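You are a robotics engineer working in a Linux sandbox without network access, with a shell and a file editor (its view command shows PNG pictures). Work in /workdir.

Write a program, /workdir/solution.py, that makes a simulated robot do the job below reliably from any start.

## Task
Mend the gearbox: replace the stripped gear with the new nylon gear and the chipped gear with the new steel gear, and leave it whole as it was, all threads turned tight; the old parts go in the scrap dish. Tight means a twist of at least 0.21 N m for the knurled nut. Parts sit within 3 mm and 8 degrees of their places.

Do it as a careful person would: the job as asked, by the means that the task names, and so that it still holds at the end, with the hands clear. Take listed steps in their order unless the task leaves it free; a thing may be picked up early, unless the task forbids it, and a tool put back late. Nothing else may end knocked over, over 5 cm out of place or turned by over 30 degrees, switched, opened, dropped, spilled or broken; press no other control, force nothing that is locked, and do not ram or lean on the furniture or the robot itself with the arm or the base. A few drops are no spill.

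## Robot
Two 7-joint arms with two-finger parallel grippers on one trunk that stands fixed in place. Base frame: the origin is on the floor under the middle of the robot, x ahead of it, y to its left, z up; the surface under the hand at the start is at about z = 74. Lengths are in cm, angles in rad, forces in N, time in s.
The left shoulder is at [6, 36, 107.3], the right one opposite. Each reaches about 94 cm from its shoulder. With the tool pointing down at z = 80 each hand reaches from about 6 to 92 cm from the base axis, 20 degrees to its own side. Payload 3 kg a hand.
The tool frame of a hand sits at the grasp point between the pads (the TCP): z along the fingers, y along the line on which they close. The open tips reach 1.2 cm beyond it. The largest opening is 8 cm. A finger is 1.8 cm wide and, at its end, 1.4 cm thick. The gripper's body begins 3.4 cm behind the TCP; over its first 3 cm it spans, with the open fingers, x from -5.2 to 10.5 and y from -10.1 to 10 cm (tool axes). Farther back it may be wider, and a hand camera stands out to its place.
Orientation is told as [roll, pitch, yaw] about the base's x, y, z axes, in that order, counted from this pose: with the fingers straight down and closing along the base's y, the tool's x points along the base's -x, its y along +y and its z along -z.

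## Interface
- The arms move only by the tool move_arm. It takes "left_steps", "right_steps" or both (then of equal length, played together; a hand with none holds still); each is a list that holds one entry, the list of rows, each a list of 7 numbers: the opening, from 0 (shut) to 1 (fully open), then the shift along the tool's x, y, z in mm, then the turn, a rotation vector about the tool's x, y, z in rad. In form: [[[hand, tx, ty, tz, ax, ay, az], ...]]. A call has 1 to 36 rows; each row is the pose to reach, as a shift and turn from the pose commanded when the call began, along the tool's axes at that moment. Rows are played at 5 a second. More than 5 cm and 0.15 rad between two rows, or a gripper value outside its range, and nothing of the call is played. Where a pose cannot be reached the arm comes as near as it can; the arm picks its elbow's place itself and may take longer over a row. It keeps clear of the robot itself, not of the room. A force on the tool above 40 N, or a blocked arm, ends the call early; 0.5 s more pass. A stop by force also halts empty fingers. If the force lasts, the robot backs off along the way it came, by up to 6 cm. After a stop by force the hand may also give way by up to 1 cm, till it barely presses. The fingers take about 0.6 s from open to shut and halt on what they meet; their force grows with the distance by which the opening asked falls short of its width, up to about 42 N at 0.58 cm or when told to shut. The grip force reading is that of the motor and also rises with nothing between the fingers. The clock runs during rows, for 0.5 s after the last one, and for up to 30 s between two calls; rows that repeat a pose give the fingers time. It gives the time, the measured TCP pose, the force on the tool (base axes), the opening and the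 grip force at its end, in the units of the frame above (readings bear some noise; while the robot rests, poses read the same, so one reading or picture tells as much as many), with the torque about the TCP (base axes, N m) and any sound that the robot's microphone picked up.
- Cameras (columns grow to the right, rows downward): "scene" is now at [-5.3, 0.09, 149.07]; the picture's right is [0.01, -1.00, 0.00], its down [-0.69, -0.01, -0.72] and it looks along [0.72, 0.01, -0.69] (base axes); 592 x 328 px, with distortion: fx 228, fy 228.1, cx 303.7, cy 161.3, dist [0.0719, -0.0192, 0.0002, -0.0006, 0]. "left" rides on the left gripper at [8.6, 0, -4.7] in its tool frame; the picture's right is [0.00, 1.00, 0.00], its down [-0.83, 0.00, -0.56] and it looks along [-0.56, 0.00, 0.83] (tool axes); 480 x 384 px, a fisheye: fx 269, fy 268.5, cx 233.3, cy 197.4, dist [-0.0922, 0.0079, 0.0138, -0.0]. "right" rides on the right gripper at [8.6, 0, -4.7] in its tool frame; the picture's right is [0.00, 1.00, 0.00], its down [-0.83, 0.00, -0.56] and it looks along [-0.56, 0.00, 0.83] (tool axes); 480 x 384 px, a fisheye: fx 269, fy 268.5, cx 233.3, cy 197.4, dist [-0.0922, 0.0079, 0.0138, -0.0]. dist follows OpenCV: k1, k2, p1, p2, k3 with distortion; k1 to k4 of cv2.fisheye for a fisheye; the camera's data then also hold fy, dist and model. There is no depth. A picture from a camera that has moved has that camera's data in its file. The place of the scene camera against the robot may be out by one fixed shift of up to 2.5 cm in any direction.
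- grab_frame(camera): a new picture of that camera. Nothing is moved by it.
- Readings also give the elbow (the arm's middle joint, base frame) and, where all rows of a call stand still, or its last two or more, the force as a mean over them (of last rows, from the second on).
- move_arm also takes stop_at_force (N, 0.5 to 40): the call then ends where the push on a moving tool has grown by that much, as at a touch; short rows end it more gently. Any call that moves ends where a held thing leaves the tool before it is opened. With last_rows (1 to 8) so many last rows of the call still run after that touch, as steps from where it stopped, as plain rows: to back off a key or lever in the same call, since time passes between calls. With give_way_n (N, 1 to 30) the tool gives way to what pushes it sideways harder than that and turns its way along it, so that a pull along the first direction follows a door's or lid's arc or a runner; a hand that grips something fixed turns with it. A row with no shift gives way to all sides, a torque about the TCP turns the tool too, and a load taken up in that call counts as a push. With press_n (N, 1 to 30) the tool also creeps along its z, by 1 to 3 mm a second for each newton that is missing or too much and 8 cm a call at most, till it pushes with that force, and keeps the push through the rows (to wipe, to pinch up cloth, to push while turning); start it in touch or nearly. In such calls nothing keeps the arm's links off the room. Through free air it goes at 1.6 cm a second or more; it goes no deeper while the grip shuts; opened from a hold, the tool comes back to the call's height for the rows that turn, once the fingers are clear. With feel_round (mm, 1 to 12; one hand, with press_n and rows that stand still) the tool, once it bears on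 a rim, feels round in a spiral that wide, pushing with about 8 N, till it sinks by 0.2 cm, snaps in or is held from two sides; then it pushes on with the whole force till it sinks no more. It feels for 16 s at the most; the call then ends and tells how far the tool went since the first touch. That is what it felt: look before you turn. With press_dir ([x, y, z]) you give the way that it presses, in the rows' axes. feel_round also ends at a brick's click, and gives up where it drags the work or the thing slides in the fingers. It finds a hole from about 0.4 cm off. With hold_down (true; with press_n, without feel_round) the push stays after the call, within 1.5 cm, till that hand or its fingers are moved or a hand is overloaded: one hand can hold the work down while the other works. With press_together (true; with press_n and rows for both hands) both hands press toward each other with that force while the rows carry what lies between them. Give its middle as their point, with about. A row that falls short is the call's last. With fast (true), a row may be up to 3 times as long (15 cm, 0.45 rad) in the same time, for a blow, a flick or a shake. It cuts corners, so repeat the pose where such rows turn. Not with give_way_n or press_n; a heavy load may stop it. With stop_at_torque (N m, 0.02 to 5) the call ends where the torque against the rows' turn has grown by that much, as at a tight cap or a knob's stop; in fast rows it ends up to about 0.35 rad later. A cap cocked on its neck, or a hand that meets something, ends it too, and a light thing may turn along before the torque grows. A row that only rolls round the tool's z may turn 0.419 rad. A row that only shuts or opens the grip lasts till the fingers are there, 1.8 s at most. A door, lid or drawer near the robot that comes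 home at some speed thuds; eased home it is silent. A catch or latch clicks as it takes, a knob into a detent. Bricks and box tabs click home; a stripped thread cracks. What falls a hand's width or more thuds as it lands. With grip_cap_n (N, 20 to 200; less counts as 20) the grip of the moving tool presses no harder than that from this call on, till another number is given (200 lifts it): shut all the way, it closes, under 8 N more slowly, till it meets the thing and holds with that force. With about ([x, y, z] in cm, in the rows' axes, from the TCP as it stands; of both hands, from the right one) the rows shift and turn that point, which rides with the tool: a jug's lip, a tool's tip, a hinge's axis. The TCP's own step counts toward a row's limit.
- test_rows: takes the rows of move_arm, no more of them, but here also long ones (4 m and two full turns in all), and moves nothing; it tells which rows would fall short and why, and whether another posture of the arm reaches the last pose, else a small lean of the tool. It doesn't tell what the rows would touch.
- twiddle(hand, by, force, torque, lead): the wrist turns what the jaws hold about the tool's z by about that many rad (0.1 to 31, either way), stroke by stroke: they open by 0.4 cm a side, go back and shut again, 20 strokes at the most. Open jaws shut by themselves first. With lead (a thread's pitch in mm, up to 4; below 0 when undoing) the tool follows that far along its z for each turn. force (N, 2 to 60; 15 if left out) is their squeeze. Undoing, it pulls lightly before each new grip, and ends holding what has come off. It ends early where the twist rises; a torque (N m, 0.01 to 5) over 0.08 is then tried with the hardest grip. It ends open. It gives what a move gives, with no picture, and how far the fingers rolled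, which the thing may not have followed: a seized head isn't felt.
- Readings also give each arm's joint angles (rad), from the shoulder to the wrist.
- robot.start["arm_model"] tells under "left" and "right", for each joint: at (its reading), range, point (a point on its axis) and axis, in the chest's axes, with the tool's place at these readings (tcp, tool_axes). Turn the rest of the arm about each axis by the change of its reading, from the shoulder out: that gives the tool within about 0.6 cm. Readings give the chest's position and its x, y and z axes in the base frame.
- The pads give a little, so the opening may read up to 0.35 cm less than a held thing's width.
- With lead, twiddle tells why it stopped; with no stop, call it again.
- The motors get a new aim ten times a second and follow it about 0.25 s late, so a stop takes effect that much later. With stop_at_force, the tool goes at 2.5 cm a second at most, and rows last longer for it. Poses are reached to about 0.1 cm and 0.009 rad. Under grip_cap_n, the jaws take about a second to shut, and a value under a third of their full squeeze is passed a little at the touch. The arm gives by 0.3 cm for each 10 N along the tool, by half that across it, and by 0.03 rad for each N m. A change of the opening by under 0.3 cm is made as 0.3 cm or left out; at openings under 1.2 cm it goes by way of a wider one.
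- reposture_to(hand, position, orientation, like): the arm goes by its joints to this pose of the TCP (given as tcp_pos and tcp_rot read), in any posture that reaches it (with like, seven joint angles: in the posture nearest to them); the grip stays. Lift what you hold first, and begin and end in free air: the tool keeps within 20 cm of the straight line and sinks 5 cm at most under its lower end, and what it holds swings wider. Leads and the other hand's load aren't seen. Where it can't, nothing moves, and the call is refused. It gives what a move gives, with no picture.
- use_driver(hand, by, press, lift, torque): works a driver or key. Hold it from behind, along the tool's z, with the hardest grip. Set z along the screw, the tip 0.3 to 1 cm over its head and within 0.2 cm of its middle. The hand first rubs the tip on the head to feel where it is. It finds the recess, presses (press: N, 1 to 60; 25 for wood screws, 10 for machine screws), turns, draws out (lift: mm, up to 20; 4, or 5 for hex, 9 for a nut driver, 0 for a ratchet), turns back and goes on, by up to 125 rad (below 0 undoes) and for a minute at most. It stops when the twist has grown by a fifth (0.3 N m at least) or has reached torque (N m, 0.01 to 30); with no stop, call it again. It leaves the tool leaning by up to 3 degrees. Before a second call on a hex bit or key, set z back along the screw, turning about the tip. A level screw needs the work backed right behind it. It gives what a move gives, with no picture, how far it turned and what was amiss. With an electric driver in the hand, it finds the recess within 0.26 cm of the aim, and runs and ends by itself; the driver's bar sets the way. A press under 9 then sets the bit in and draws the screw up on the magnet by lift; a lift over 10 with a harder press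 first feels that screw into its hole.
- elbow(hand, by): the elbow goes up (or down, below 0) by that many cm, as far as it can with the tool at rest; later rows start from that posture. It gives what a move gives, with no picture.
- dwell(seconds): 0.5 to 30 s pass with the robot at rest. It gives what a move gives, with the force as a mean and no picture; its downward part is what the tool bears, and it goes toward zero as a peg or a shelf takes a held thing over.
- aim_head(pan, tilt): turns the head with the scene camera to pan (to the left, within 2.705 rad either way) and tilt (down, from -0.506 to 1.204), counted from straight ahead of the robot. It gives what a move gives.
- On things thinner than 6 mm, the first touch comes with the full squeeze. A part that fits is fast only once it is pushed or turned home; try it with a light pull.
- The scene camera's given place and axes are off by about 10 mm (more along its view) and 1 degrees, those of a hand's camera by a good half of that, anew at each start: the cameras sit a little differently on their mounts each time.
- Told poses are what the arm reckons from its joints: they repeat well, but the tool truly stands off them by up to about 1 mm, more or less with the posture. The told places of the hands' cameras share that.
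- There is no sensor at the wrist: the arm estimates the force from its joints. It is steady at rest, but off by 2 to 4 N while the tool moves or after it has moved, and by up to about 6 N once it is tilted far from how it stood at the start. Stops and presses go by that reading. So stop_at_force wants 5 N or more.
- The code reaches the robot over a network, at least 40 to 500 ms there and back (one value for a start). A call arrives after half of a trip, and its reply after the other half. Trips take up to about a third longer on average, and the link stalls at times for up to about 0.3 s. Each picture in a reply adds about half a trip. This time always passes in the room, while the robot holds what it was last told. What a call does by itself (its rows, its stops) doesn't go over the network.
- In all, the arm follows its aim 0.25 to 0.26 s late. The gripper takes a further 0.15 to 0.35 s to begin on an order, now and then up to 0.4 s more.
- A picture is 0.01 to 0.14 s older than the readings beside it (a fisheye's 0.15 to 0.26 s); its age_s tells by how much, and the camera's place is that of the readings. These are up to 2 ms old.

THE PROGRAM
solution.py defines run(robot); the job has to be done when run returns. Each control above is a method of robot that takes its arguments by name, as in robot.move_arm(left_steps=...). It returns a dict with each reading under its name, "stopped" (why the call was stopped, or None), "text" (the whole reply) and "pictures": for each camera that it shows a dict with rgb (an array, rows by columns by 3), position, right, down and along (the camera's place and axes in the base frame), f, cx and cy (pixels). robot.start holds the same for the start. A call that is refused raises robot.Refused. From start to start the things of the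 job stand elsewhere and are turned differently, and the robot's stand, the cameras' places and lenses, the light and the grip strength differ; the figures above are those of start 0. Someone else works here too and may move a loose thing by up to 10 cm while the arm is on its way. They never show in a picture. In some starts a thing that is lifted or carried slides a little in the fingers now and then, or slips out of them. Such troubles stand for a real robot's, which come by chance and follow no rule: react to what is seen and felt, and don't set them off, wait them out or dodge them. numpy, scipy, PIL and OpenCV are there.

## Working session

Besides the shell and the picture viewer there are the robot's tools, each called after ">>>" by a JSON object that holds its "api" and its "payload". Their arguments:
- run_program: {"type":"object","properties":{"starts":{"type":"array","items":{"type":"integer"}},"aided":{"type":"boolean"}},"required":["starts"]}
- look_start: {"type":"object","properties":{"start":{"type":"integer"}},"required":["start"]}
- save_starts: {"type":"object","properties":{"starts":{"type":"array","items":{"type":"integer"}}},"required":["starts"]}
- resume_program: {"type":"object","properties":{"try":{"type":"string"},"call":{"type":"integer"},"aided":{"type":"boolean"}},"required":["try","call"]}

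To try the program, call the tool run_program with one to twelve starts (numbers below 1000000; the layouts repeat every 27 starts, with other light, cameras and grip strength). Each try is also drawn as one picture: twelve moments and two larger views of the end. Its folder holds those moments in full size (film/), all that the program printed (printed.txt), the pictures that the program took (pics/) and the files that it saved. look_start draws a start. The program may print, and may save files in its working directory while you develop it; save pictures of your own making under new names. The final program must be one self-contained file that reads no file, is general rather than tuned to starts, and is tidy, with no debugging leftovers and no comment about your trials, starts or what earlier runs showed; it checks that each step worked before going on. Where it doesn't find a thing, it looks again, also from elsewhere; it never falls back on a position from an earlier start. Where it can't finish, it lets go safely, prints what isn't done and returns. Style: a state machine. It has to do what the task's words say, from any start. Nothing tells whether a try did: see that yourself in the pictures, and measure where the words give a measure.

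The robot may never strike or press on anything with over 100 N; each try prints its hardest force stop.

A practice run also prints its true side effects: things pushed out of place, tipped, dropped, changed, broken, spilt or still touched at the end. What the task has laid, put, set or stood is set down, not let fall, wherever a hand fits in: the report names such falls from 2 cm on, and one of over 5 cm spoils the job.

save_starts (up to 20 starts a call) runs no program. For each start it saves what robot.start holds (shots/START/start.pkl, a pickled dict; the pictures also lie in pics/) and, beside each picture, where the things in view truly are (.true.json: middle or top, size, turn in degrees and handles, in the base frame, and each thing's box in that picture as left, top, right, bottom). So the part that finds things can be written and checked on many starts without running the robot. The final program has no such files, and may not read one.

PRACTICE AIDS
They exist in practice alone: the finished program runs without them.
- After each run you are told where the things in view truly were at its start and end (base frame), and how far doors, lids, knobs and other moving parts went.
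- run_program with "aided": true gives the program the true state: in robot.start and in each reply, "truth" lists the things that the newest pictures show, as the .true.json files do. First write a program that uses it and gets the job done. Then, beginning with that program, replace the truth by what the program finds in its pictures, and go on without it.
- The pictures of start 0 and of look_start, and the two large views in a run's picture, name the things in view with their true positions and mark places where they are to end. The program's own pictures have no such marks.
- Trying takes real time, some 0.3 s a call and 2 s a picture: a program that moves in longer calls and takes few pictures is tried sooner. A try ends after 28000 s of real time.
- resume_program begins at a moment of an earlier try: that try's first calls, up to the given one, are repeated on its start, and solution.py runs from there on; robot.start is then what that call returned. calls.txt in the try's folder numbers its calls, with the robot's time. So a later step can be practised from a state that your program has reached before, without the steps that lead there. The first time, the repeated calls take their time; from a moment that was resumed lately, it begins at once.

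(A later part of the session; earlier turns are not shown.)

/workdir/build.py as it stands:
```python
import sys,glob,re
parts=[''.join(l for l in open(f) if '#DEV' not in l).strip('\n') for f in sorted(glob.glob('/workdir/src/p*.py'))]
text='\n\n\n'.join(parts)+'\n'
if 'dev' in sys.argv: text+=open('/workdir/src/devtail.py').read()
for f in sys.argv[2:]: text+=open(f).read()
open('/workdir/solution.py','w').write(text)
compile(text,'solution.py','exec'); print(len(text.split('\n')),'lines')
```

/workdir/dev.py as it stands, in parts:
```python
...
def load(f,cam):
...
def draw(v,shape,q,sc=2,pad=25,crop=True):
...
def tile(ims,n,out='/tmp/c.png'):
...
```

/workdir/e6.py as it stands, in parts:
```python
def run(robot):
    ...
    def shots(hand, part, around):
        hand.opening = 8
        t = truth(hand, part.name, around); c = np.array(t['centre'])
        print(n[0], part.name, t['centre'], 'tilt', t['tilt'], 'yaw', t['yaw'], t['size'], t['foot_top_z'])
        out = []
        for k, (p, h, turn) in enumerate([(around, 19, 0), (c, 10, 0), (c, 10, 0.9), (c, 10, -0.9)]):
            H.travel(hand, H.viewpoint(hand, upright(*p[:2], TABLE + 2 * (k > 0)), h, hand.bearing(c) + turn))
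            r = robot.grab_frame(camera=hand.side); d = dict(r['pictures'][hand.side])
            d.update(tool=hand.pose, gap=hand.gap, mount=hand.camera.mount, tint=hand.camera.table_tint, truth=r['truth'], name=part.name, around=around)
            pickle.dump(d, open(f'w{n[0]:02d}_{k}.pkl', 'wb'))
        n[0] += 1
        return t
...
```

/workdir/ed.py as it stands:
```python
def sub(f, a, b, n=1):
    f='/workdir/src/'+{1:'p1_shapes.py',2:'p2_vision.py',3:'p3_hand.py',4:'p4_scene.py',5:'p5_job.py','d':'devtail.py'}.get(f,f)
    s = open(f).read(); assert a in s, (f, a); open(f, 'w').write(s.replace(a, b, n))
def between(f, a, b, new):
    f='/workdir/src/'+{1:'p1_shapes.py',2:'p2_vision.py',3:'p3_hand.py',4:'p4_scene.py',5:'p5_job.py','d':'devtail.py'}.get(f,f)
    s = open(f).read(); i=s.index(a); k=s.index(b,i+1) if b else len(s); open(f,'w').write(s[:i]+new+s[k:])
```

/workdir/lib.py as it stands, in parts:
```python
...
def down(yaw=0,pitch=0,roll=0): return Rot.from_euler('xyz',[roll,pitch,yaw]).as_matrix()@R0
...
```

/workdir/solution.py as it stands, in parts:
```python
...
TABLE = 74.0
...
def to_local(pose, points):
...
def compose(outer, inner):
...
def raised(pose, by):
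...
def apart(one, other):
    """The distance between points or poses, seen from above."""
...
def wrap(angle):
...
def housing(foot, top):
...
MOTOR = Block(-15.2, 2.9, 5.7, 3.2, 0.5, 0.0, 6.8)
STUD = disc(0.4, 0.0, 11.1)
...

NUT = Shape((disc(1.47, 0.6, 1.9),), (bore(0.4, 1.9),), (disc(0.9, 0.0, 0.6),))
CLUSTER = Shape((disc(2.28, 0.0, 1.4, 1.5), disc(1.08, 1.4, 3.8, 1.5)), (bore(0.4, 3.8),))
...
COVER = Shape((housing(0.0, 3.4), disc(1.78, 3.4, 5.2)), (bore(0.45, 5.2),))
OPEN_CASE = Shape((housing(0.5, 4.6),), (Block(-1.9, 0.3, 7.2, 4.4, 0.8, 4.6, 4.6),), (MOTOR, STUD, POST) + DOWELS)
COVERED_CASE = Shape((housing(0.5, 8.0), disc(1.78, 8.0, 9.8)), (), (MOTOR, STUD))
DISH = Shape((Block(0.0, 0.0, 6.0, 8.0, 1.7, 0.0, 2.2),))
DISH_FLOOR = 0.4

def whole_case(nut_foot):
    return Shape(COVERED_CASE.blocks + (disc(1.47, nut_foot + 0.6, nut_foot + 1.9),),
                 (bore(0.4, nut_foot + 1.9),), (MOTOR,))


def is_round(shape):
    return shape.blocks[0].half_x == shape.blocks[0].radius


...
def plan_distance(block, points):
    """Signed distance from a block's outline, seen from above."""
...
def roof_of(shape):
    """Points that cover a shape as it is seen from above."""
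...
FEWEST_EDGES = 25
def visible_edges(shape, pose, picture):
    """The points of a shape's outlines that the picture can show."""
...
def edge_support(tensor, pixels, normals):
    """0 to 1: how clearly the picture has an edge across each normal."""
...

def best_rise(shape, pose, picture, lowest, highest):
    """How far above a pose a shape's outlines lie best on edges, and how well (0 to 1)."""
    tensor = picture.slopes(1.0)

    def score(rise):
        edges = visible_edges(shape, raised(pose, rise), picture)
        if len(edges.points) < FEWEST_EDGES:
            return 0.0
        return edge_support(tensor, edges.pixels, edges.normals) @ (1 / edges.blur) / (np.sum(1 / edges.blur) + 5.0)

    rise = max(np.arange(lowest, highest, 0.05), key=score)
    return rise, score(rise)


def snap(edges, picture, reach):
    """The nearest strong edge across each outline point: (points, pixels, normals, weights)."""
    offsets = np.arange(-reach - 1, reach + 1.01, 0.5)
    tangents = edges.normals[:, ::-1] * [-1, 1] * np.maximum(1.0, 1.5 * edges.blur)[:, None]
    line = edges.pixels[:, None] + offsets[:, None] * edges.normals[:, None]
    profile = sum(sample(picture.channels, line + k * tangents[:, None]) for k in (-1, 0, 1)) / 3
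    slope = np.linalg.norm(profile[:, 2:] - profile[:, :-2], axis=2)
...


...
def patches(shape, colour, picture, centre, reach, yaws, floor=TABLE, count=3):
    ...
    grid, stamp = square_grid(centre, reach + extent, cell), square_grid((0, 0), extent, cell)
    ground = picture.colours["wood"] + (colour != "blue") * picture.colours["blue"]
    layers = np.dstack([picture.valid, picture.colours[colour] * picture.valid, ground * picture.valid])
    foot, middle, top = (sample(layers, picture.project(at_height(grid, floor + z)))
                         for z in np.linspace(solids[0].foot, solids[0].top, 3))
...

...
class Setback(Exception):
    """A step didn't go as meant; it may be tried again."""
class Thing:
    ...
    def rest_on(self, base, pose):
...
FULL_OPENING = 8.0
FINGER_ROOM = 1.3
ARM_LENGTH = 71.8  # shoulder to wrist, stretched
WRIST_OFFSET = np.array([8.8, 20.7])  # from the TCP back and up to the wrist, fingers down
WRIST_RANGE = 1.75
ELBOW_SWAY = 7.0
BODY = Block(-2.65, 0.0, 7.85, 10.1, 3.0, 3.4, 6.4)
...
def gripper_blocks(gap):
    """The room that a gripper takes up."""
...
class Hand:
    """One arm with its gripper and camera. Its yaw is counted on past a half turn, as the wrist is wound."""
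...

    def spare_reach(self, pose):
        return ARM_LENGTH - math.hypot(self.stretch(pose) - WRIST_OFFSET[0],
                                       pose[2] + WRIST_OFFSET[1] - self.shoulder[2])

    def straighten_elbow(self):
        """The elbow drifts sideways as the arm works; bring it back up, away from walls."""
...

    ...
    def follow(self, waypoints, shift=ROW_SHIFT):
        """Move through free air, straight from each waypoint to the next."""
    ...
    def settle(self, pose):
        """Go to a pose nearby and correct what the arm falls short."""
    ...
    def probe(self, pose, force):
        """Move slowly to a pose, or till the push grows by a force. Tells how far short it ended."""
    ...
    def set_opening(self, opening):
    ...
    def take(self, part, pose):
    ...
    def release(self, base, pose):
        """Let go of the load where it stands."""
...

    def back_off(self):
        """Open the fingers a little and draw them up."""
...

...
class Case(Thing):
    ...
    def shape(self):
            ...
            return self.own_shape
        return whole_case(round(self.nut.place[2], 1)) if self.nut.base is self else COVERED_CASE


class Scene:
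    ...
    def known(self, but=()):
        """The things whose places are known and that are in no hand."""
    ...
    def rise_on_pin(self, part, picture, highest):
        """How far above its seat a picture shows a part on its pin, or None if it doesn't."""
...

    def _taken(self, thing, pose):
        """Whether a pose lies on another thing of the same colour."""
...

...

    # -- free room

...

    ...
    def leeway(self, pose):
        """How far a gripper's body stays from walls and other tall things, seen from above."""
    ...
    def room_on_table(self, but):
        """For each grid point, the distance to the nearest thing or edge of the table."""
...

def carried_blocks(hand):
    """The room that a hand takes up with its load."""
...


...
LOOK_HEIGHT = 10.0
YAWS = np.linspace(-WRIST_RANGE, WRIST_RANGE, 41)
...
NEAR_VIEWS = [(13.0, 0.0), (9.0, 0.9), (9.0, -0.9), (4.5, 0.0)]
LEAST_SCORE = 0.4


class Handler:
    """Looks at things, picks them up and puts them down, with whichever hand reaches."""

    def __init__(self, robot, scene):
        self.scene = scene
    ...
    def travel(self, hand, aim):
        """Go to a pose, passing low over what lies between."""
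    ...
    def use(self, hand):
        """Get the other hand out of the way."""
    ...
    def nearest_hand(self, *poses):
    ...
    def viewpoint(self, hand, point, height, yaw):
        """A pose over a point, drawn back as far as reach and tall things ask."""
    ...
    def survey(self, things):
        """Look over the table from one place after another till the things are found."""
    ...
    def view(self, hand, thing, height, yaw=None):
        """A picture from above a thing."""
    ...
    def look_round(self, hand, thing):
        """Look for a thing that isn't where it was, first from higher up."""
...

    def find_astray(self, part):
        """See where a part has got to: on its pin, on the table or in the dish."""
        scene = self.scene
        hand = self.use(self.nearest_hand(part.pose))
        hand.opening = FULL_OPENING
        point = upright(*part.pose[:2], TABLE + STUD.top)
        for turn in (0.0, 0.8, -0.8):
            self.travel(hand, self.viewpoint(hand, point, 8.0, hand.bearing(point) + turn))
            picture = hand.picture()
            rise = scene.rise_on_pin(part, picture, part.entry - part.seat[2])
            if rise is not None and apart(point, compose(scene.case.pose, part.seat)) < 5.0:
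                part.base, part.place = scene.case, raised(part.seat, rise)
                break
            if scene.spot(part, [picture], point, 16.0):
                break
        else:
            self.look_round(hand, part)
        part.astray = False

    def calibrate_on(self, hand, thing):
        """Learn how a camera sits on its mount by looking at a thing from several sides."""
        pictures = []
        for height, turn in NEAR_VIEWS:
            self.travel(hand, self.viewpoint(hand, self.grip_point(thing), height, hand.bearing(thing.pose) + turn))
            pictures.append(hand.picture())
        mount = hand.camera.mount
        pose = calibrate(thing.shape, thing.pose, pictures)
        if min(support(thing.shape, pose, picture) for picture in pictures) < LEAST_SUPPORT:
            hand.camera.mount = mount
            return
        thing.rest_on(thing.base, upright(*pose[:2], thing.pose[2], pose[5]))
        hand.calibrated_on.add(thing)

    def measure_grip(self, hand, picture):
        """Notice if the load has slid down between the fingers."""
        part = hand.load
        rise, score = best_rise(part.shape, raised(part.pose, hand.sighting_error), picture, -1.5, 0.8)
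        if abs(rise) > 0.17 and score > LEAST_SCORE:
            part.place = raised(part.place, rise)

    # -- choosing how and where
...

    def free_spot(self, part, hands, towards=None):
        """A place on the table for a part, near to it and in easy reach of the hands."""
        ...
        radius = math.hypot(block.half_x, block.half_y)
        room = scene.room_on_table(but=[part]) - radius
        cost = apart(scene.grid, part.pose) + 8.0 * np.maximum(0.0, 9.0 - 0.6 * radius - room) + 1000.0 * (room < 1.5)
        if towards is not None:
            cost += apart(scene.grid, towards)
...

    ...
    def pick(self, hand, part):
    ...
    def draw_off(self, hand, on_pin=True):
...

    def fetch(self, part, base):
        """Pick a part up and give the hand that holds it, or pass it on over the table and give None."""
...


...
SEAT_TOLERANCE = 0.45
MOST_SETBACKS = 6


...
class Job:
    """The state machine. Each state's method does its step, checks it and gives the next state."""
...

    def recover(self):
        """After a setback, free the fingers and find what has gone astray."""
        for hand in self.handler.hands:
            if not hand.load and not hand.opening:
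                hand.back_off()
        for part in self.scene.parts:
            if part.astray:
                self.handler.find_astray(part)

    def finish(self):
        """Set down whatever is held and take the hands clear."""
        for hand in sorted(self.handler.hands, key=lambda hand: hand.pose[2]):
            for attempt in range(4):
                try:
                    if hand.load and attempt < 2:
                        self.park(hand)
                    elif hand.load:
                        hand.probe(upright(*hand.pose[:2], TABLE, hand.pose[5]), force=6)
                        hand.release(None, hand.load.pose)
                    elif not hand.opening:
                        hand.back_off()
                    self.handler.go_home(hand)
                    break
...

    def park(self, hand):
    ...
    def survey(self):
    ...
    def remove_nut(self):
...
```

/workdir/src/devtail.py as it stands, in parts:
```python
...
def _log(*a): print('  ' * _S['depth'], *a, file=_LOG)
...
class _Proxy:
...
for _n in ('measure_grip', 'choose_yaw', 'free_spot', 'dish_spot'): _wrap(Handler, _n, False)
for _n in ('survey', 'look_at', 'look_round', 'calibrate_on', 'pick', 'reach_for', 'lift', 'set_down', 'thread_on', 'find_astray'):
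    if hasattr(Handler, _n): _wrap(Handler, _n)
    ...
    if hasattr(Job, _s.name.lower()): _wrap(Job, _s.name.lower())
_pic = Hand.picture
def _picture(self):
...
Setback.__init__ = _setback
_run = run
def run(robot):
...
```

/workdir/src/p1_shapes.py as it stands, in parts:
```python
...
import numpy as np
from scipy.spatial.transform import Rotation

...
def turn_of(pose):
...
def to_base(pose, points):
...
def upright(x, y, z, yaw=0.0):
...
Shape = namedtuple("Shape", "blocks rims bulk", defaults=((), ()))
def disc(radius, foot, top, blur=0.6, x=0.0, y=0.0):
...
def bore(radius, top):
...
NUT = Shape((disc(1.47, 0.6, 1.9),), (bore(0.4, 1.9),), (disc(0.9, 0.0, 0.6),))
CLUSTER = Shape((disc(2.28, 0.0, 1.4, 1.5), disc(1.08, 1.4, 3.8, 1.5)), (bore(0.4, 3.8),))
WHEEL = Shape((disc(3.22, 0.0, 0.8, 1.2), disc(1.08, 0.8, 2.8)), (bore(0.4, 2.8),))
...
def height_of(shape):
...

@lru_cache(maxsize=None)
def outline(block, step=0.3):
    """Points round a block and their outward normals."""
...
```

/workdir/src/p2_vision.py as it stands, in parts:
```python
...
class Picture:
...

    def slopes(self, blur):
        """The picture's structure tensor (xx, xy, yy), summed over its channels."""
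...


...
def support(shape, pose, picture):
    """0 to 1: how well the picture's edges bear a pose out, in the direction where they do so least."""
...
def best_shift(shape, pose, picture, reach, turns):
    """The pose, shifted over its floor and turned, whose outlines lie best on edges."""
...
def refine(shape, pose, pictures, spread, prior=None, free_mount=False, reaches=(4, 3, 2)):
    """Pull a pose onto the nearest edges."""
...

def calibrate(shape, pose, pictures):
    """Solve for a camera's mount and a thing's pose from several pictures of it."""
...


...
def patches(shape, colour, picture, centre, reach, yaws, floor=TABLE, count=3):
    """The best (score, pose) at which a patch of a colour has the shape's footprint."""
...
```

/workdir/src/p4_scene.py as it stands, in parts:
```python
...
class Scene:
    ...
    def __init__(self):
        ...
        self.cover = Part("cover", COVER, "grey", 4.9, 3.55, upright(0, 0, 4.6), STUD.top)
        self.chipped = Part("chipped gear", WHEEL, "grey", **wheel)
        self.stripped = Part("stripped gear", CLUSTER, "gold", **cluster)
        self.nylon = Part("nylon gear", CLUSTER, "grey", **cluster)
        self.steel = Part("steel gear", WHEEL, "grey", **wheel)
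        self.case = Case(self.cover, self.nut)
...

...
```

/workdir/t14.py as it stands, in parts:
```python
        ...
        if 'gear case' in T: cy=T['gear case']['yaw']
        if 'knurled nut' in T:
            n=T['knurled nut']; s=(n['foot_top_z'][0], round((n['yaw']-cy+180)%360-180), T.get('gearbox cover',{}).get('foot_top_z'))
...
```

```bash
cd /workdir && cat > /tmp/ed3.py <<'EOF'
from ed import *
sub(1, "from scipy.spatial.transform", "from scipy.spatial import ConvexHull\nfrom scipy.spatial.transform")
sub(1, '''@lru_cache(maxsize=None)
def outline(''', '''def hub_of(shape):
    """The middle of a round part's widest disc."""
    return np.array([0.0, 0.0, (shape.blocks[0].foot + shape.blocks[0].top) / 2])


def lying_poses(shape):
    """The ways in which a round part can lie on a floor, with its hub over the origin; roll is its tilt."""
    profile = [(side * block.radius, z) for block in shape.blocks + shape.bulk
               for z in (block.foot, block.top) for side in (-1, 1)]
    poses = []
    for out, up, offset in ConvexHull(profile).equations:
        if out > -1e-6:
            for heading in np.arange(24) * math.pi / 12 if out > 1e-6 else [0.0]:
                pose = np.array([0.0, 0.0, -offset, math.atan2(abs(out), -up), 0.0, heading])
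                pose[:2] -= to_base(pose, hub_of(shape))[:2]
                poses.append(pose)
    return poses


def all_round(shape):
    """A round part's shape with the outlines that show only when it has toppled."""
    return Shape(shape.blocks + shape.bulk, shape.rims + (bore(shape.rims[0].radius, 0.0),))


@lru_cache(maxsize=None)
def outline(''')
sub(2, '''    def slopes(self, blur):''', '''    @lru_cache(maxsize=8)
    def slopes(self, blur):''')
sub(2, '''def calibrate(shape''', '''def fit_lying(shape, point, pictures, reach):
    """The (support, pose) of a round part that lies in any way on a floor, within reach of a point on it."""
    shape = all_round(shape)

    def backing(pose):
        return np.mean([support(shape, pose, picture) for picture in pictures])

    guesses = [best_shift(shape, pose + upright(*point[:3]), pictures[0], reach, [0.0]) for pose in lying_poses(shape)]
    spread = np.array([0.3, 0.3, 0.3, 0.1, 0.1, 0.0])
    pose = max((refine(shape, guess, pictures, spread) for guess in sorted(guesses, key=backing)[-8:]), key=backing)
    x, y, z = turn_of(pose)[:, 2]
    return backing(pose), np.r_[pose[:3], math.acos(np.clip(z, -1, 1)), 0.0, math.atan2(x, -y)]


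def calibrate(shape''')
EOF
python3 /tmp/ed3.py; cat > t15.py <<'EOF'
from dev import *
import sys
SH={'knurled nut':(NUT,'gold'),'nylon gear':(CLUSTER,'grey'),'stripped gear':(CLUSTER,'gold'),'steel gear':(WHEEL,'grey'),'chipped gear':(WHEEL,'grey')}
ims=[]
for run in sys.argv[1:]:
  for f in sorted(glob.glob(f'runs/{run}/w*_0.pkl')):
    vs=[load(f.replace('_0.pkl',f'_{k}.pkl'),None) for k in range(4)]
    name=vs[0].lens['name']; shape,col=SH[name]
    t0=time.time()
    P=patches(shape,col,vs[0],vs[0].lens['around'],16,[0.0])
    s,q=fit_lying(shape,P[0][1],vs[1:],1.3)
    T={t['name']:t for t in vs[1].lens['truth'] or []}.get(name,{})
    print(f,name,[round(p[0],2) for p in P],P[0][1][:2],round(s,2),q,to_base(q,[0,0,height_of(shape)/2]),T.get('centre'),T.get('tilt'),round(time.time()-t0,1))
    ims+=[draw(v,all_round(shape),q,sc=3) for v in vs[1:]]
tile(ims,6)
EOF
python3 t15.py 028_start37 029_start37
```

```text
runs/028_start37/w00_0.pkl knurled nut [0.97, 0.01, 0.01] [45.62  19.362] 0.76 [45.814 19.386 75.84   3.104  0.     1.427] [45.85  19.381 74.89 ] [45.9, 19.3, 74.9] 180 0.5
runs/028_start37/w01_0.pkl knurled nut [0.74, 0.01, 0.01] [48.62  19.862] 0.44 [47.648 18.807 75.613  1.578  0.     2.519] [48.202 19.579 75.606] [48.3, 19.5, 75.5] 90 0.5
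runs/029_start37/w00_0.pkl knurled nut [0.98, 0.01, 0.01] [50.583 28.861] 0.75 [50.847 28.906 75.833  3.109  0.     1.274] [50.876 28.897 74.883] [50.9, 28.8, 74.9] 180 0.5
runs/029_start37/w01_0.pkl knurled nut [1.0, 0.02, 0.01] [52.083 28.111] 0.9 [52.064 28.116 73.988  0.014  0.    -2.001] [52.051 28.121 74.938] [52.1, 28.0, 74.9] 0 0.5
```

View /tmp/c.png

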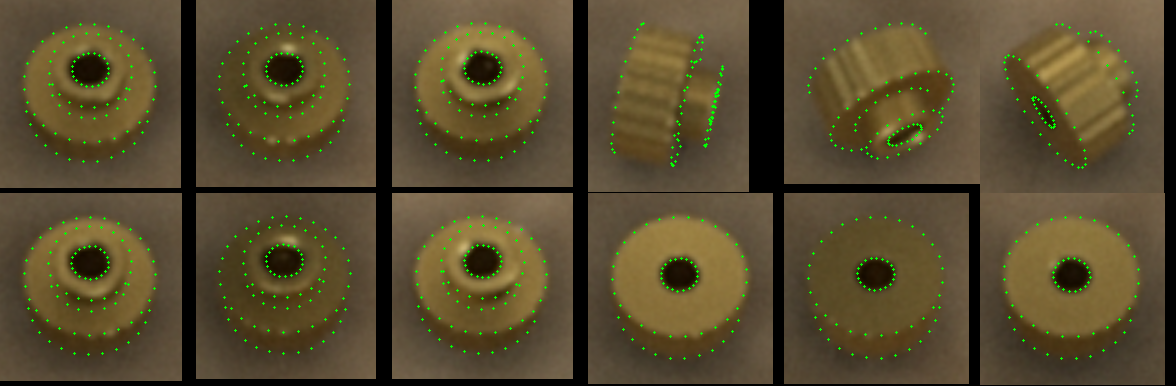

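```bash
cd /workdir && cat > /tmp/ed4.py <<'EOF'
from ed import *
sub(1, "(disc(0.9, 0.0, 0.6),))", "(disc(0.8, 0.0, 0.6),))")
between(1, "COVERED_CASE = ", "DISH = ", "")
between(1, "def whole_case(", "def is_round", '''def closed_case(cover_foot, nut_foot=None):
    blocks = (housing(0.5, cover_foot + 3.4), disc(1.78, cover_foot + 3.4, cover_foot + 5.2))
    if nut_foot is None:
        return Shape(blocks, (), (MOTOR, STUD))
    return Shape(blocks + (disc(1.47, nut_foot + 0.6, nut_foot + 1.9),), (bore(0.4, nut_foot + 1.9),), (MOTOR,))


''')
sub(4, '''        return whole_case(round(self.nut.place[2], 1)) if self.nut.base is self else COVERED_CASE
''', '''        return closed_case(*(round(part.place[2], 1) for part in (self.cover, self.nut) if part.base is self))
''')
between(2, "def best_rise(", "def snap(", '''def edge_score(shape, pose, picture):
    """0 to 1: how well the picture's edges bear a pose out, on the whole."""
    edges = visible_edges(shape, pose, picture)
    if len(edges.points) < FEWEST_EDGES:
        return 0.0
    weights = 1 / edges.blur
    return float(edge_support(picture.slopes(1.0), edges.pixels, edges.normals) @ weights / (weights.sum() + 5.0))


def best_rise(shape, pose, picture, lowest, highest):
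    """How far above a pose a shape's outlines lie best on edges, and their score."""
    score, rise = max((edge_score(shape, raised(pose, rise), picture), rise)
                      for rise in np.arange(lowest, highest, 0.05))
    return rise, score


''')
sub(2, "np.mean([support(shape, pose, picture) for picture in pictures])", "np.mean([edge_score(shape, pose, picture) for picture in pictures])")
sub(2, "The (support, pose) of", "The (score, pose) of")
sub(2, '''    ground = picture.colours["wood"] + (colour != "blue") * picture.colours["blue"]
''', '''    ground = picture.colours["wood"] + (colour != "blue") * picture.colours["blue"]
    ground += (floor > TABLE) * picture.colours["grey"]
''')
between(3, "    def spare_reach(", "    def straighten_elbow", '''    def spare_reach(self, pose):
        x, y, z = to_local(pose, self.shoulder)
        return ARM_LENGTH - math.hypot(math.hypot(x, y) - WRIST_OFFSET[0], z - WRIST_OFFSET[1])

''')
sub(3, '''    def back_off(self):''', '''    def let_go(self):
        """Lower the load straight down till it touches, and leave it there."""
        part = self.load
        self.probe(raised(self.pose, TABLE + 1.0 - self.pose[2]), force=6)
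        part.astray = True
        self.release(None, upright(*part.pose[:2], TABLE, part.pose[5]))

    def back_off(self):''')
sub(5, '''                        hand.probe(upright(*hand.pose[:2], TABLE, hand.pose[5]), force=6)
                        hand.release(None, hand.load.pose)
''', '''                        hand.let_go()
''')
between(4, "    def _taken(self", "    # -- free room", '''    def sightings(self, part, picture, centre):
        """Points on the table, in the dish or on the cover where a picture shows the part's colour, best first."""
        lid = self.cover.pose[2] + COVER.blocks[0].top
        found = []
        for floor in [TABLE, lid] if part is self.nut else [TABLE]:
            for score, point in patches(part.shape, part.colour, picture, centre, 22.0, [0.0], floor):
                if floor == TABLE:
                    point[2] = self.floor_at(part, point)
                elif plan_distance(COVER.blocks[0], to_local(self.cover.pose, point[:3])) > 0:
                    continue
                if score > 0.25 and not self._taken(part, point):
                    found.append((score, point))
        return [point for _, point in sorted(found, key=lambda sighting: -sighting[0])]

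    def _taken(self, thing, pose):
        """Whether a pose lies within another thing of the same colour."""
        others = [other for other in self.known(but=[thing]) if thing.colour in other.colour]
        return any(plan_distance(block, point) < 0 and point[2] < block.top
                   for other in others for point in [to_local(other.pose, pose[:3])]
                   for block in other.shape.blocks + other.shape.bulk)

    def in_dish(self, point):
        return self.dish.place is not None and plan_distance(DISH.blocks[0], to_local(self.dish.pose, point[:3])) < -1.0

    def floor_at(self, thing, pose):
        return TABLE + DISH_FLOOR * (isinstance(thing, Part) and self.in_dish(pose))

''')
between(4, "def carried_blocks(", None, '''def fouls(blocks, pose, roofs, margin):
    """Whether blocks that ride with any pose, or what lies behind them, come within a margin of the roofs."""
    local = to_local(pose, roofs)
    return any(((plan_distance(block, local) < margin) & (local[:, 2] > block.foot - margin)).any() for block in blocks)


def carried_blocks(hand):
    """The room that a hand takes up with its load."""
    blocks = gripper_blocks(max(hand.gap, hand.opening))
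    if hand.load:
        points = to_base(hand.load.place, roof_of(hand.load.shape))
        blocks.append(disc(np.linalg.norm(points[:, :2], axis=1).max(), points[:, 2].min(), 0.0))
    return blocks
''')
between(5, "    def find_astray(", "    def calibrate_on", '''    def find_astray(self, part):
        """See where and how a part has come to lie."""
        scene = self.scene
        hand = self.use(self.nearest_hand(part.pose))
        hand.opening = FULL_OPENING
        last, seat = upright(*part.pose[:2], TABLE + STUD.top), compose(scene.case.pose, part.seat)
        for turn in (0.0, 0.8, -0.8):
            self.travel(hand, self.viewpoint(hand, last, 8.0, hand.bearing(last) + turn))
            picture = hand.picture()
            rise = scene.rise_on_pin(part, picture, part.entry - part.seat[2]) if apart(last, seat) < 5.0 else None
            if rise is not None:
                part.rest_on(scene.case, raised(seat, rise))
                return
            if any(self.examine(hand, part, point) for point in scene.sightings(part, picture, last)):
                return
        if apart(last, seat) < 1.0:
            part.rest_on(scene.case, raised(seat, part.rest))
            return
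        self.look_round(hand, part)
        if not self.examine(self.use(self.nearest_hand(part.pose)), part, part.pose):
            raise Setback(f"can't make out how the {part.name} lies")

    def examine(self, hand, part, point):
        """Look from three sides for a part that lies in any way at a point. Tells whether it is there."""
        scene = self.scene
        if not is_round(part.shape):
            part.rest_on(None, upright(*point[:3], part.pose[5]))
            return scene.spot(part, [self.view(hand, part, LOOK_HEIGHT)], point, 10.0)
        pictures = []
        for turn in (0.0, 0.9, -0.9):
            self.travel(hand, self.viewpoint(hand, point, LOOK_HEIGHT + 2.0, hand.bearing(point) + turn))
            pictures.append(hand.picture())
        score, pose = fit_lying(part.shape, point, pictures, 1.8)
        if score < LEAST_SCORE:
            return False
        if pose[3] < UPRIGHT_TILT and abs(pose[2] - point[2]) < 0.7:
            pose = upright(*pose[:2], point[2])
        part.rest_on(scene.dish if scene.in_dish(to_base(pose, hub_of(part.shape))) else None, pose)
        return True

''')
sub(5, '''    def fetch(self, part, base):''', '''    def turn_over(self, part):
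        """Carry a round part to a free spot, turning it as far towards upright as the hand can lean."""
        scene = self.scene
        hand = self.use(self.nearest_hand(part.pose))
        width = 2 * part.shape.blocks[0].radius
        hand.opening = min(width + FINGER_ROOM + 0.3, FULL_OPENING)
        grasp, lean = self.choose_turning_grasp(hand, part)
        self.travel(hand, upright(*grasp[:2], grasp[2] + 6.0, grasp[5]))
        hand.settle(raised(grasp, 5.0))
        if hand.probe(grasp, force=8) > 0.5:
            raise Setback(f"something is in the way at the {part.name}")
        hand.set_opening(0.0)
        if abs(hand.gap - width) > 0.6:
            raise Setback(f"the fingers missed the {part.name}")
        hand.take(part, part.pose)
        self.draw_off(hand, on_pin=False)

        spot = self.free_spot(part, [hand], room=16.0)
        blocks, roofs = gripper_blocks(width + FINGER_ROOM), scene.roofs()

        def cost(yaw):
            poses = [np.array([*spot[:2], TABLE + LEANING_HOLD, 0.0, pitch, yaw]) for pitch in (lean, GRASP_LEAN)]
            return (abs(abs(yaw - hand.bearing(spot)) - math.pi / 2) + 10.0 * fouls(blocks, poses[1], roofs, 1.0)
                    + 100.0 * (fouls(blocks, poses[0], roofs, 2.0) or hand.spare_reach(poses[0]) < 2.0)
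                    + max(0.0, 12.0 - scene.leeway(poses[0])))

        above = upright(*spot[:2], TABLE + 7.0, min(hand.bearing(spot) + YAWS, key=cost))
        self.travel(hand, above)
        hand.follow([above + [0.0, 0.0, 0.0, 0.0, lean, 0.0]])
        hand.let_go()

    def choose_turning_grasp(self, hand, part):
        """The grasp across a part's widest disc that turns it farthest, and the lean at which to set it down."""
        scene = self.scene
        tilt, heading = part.pose[3], part.pose[5]
        hub = to_base(part.pose, hub_of(part.shape))
        floor = to_base(part.pose, roof_of(part.shape))[:, 2].min()
        blocks, roofs = gripper_blocks(hand.opening), scene.roofs(but=[part])
        bearing = hand.bearing(hub)
        if math.sin(tilt) < UPRIGHT_TILT:
            ways = [(yaw, tilt) for yaw in bearing + YAWS]
        else:
            ways = [(bearing + wrap(heading + side * math.pi / 2 - bearing), tilt * (side > 0)) for side in (1, -1)]
        options = [(np.array([*hub[:2], max(hub[2], floor + LEANING_HOLD), 0.0, pitch, yaw]), min(pitch + turn, SET_LEAN))
                   for yaw, turn in ways for pitch in (GRASP_LEAN, 0.0)]

        def cost(option):
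            grasp, lean = option
            wound = abs(grasp[5] - bearing)
            return (grasp[4] - lean + 0.1 * wound + 0.01 * abs(grasp[4])
                    + 1000.0 * (wound > WRIST_LIMIT or hand.spare_reach(grasp) < 0.0)
                    + sum(weight * fouls(blocks, grasp, roofs, margin) for margin, weight in ((0.0, 100.0), (0.7, 3.0)))
                    + 0.5 * max(0.0, 3.0 - scene.leeway(grasp)))

        return min(options, key=cost)

    def fetch(self, part, base):''')
sub(5, "def free_spot(self, part, hands, towards=None):", "def free_spot(self, part, hands, towards=None, room=None):")
sub(5, '''        room = scene.room_on_table(but=[part]) - radius
        cost = apart(scene.grid, part.pose) + 8.0 * np.maximum(0.0, 9.0 - 0.6 * radius - room) + 1000.0 * (room < 1.5)
''', '''        room = room or 9.0 + 0.4 * radius
        free = scene.room_on_table(but=[part])
        cost = apart(scene.grid, part.pose) + 8.0 * np.maximum(0.0, room - free) + 1000.0 * (free < radius + 1.5)
''')
sub(5, "LEAST_SCORE = 0.4\n", '''LEAST_SCORE = 0.4
UPRIGHT_TILT = 0.25
# With the TCP LEANING_HOLD above the table, the hand can pitch from GRASP_LEAN to SET_LEAN.
LEANING_HOLD = 1.7
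GRASP_LEAN = -0.43
SET_LEAN = 0.93
''')
sub(3, "WRIST_RANGE = 1.75\n", "WRIST_RANGE = 1.75  # how far the yaw is turned off the bearing as a rule\nWRIST_LIMIT = 2.2\n")
between(5, "    def recover(self)", "    def finish(self)", '''    def recover(self):
        """After a setback, free the fingers, find what has gone astray and stand it up."""
        scene, handler = self.scene, self.handler
        for hand in handler.hands:
            if hand.load and hand.load.astray:
                hand.let_go()
            elif not hand.load and not hand.opening:
                hand.back_off()
        for part in scene.parts:
            for _ in range(MOST_TURNS):
                if part.astray:
                    handler.find_astray(part)
                    scrapped = part.base is scene.dish and part in (scene.chipped, scene.stripped)
                    standing = abs(part.pose[3]) < UPRIGHT_TILT and part.pose[2] < TABLE + 1.0
                    part.astray = not (part.base is scene.case or scrapped or standing)
                if not part.astray:
                    break
                handler.turn_over(part)
            else:
                raise Setback(f"the {part.name} won't stand")

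''')
sub(5, "MOST_SETBACKS = 6\n", "MOST_TURNS = 5\nMOST_SETBACKS = 6\n")
sub(5, '''                    self.park(hand)
                    raise Setback(f"the {part.name} stopped''', '''                    self.park(hand)
                    part.astray = True
                    raise Setback(f"the {part.name} stopped''')
sub('d', "'thread_on', 'find_astray')", "'thread_on', 'find_astray', 'examine', 'turn_over', 'choose_turning_grasp')")
sub('d', "_pic = Hand.picture", '''_fl = fit_lying
def fit_lying(*a):
    out = _fl(*a); _log('= fit_lying', round(out[0], 2), out[1]); return out
_pic = Hand.picture''')
EOF
python3 /tmp/ed4.py; grep -n "COVERED_CASE\|whole_case" src/*.py
cat > e7.py <<'EOF'

def run(robot):
    """Practice: topple parts on purpose and let the recovery stand them up."""
    job = Job(robot); H = job.handler; sc = job.scene
    job.survey(); job.remove_nut()
    rng = np.random.default_rng(int(robot.start['left_tcp_pos'][0] * 100))
    for part in (sc.nut, sc.nut, sc.nut, sc.nylon, sc.nylon, sc.steel, sc.steel):
        try:
            hand = H.use(H.nearest_hand(part.pose))
            H.pick(hand, part)
            spot = H.free_spot(part, [hand], room=20)
            yaw = hand.bearing(spot) + 1.57 * rng.choice([-1, 1]) * rng.uniform(0.6, 1.2)
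            H.travel(hand, upright(*spot[:2], 85, yaw))
            pitch = 1.45 if part is sc.nut else 1.75
            hand.follow([np.r_[spot[:2], 85, 0, 1.45, yaw]]); hand.follow([np.r_[spot[:2], 79.5, 0, 1.5, yaw]])
            hand.load = None; part.rest_on(None, spot); part.astray = True
            hand.set_opening(8); hand.follow([raised(hand.pose, 8)])
        except Setback as e: print('setup', e)
        for k in range(3):
            try:
                job.recover(); print(part.name, 'stands', part.pose.round(2)); break
            except Setback as e: print('recover', e)
        else: return
EOF
sed -i 's/^_run = run$/def _finish():\n    global run\n    _run = run/; ' src/devtail.py && python3 - <<'EOF'
s=open('/workdir/src/devtail.py').read()
i=s.index('def _finish')
s=s[:i]+'''def _hooked(_run):
    def run(robot):
        try: _run(_Proxy(robot))
        except Exception:
            _log(_tb.format_exc()); raise
    return run
'''
open('/workdir/src/devtail.py','w').write(s)
b=open('/workdir/build.py').read()
b=b.replace("open('/workdir/solution.py','w')","if 'dev' in sys.argv: text+='\\nrun = _hooked(run)\\n'\nopen('/workdir/solution.py','w')")
open('/workdir/build.py','w').write(b)
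EOF
python3 build.py dev exp_head.py e7.py; python3 t15.py 028_start37 029_start37
```

```text
1674 lines
runs/028_start37/w00_0.pkl knurled nut [0.97, 0.01, 0.01] [45.62  19.362] 0.79 [45.82  19.387 75.828  3.108  0.     1.375] [45.851 19.381 74.879] [45.9, 19.3, 74.9] 180 0.6
runs/028_start37/w01_0.pkl knurled nut [0.74, 0.01, 0.01] [48.62  19.862] 0.58 [47.621 18.824 75.598  1.574  0.     2.5  ] [48.19  19.585 75.595] [48.3, 19.5, 75.5] 90 0.6
runs/029_start37/w00_0.pkl knurled nut [0.98, 0.01, 0.01] [50.583 28.861] 0.76 [50.846 28.901 75.827  3.109  0.     1.42 ] [50.876 28.896 74.877] [50.9, 28.8, 74.9] 180 0.6
runs/029_start37/w01_0.pkl knurled nut [1.0, 0.02, 0.01] [52.083 28.111] 0.88 [52.064 28.116 73.988  0.014  0.    -2.001] [52.051 28.121 74.938] [52.1, 28.0, 74.9] 0 0.6
```

>>> {"api": "run_program", "payload": {"starts": [1,37], "aided": true}}

```text
start 1: the program ran to its end; ended at 880 s after 434 calls; force stops 0; side effects: gb nut is still touched; picture: runs/030_start1/film.png
truly, at the start (base frame, cm): gear case middle [69.2, -6.1, 79.6], turned -113.0 degrees; nylon gear middle [58.7, 15.2, 75.9], turned -125.0 degrees; steel gear middle [67.5, 23.9, 75.4], turned -85.0 degrees; gearbox cover middle [66.6, -11.3, 81.2], turned -113.0 degrees; knurled nut middle [65.5, -12.9, 84.7], turned -113.0 degrees; scrap top [68.0, -33.0, 74.4], turned -90.0 degrees; scrap dish middle [68.0, -33.0, 75.1], turned -90.0 degrees
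truly, at the end (base frame, cm): gear case middle [69.2, -6.2, 79.6], turned -113.0 degrees; nylon gear middle [58.7, 15.2, 75.9], turned -125.0 degrees; steel gear middle [67.5, 23.9, 75.4], turned -85.0 degrees; gearbox cover middle [66.5, -11.3, 81.2], turned -113.0 degrees; knurled nut middle [43.5, 2.9, 75.5], turned -88.0 degrees; scrap top [68.0, -33.0, 74.4], turned -90.0 degrees; scrap dish middle [68.0, -33.0, 75.1], turned -90.0 degrees
recover the fingers missed the knurled nut
solution.py:435: UserWarning: Gimbal lock detected. Setting third angle to zero since it is not possible to uniquely determine all angles.
  pose = adjust(match_edges(shape, [pose] * len(pictures), pictures, reach), pose, prior, spread, free_mount)
knurled nut stands [45.02 -0.96 74.    0.    0.    0.  ]
recover the fingers missed the knurled nut
recover the knurled nut won't stand
recover the fingers missed the knurled nut

start 37: the program ran to its end; ended at 620 s after 278 calls; force stops 0; side effects: none; picture: runs/030_start37/film.png
truly, at the start (base frame, cm): gear case middle [60.6, -1.3, 79.6], turned -126.0 degrees; nylon gear middle [63.7, 20.6, 75.9], turned -123.0 degrees; steel gear middle [66.2, 29.9, 75.4], turned -85.0 degrees; gearbox cover middle [56.8, -5.7, 81.2], turned -126.0 degrees; knurled nut middle [55.5, -7.0, 84.7], turned -126.0 degrees; scrap top [63.0, -28.0, 74.4], turned -90.0 degrees; scrap dish middle [63.0, -28.0, 75.1], turned -90.0 degrees
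truly, at the end (base frame, cm): gear case middle [60.6, -1.3, 79.6], turned -126.0 degrees; nylon gear middle [63.7, 20.7, 75.9], turned -123.0 degrees; steel gear middle [66.2, 29.9, 75.4], turned -85.0 degrees; gearbox cover middle [56.8, -5.7, 81.2], turned -126.0 degrees; knurled nut middle [42.7, 17.3, 74.9], turned -62.0 degrees; scrap top [63.0, -28.0, 74.4], turned -90.0 degrees; scrap dish middle [63.0, -28.0, 75.1], turned -90.0 degrees
setup the left hand didn't get to its aim: out of reach
knurled nut stands [41.5  13.57 79.35  1.38 -1.19  3.06]
setup can't get a steady look at the knurled nut
knurled nut stands [42.53 17.3  74.    0.    0.    0.  ]
setup can't get a steady look at the knurled nut
knurled nut stands [42.5  17.24 74.    0.    0.    0.  ]
setup the knurled nut slipped out of the fingers
recover something is in the way at the knurled nut
recover something is in the way at the knurled nut
recover something is in the way at the knurled nut
```

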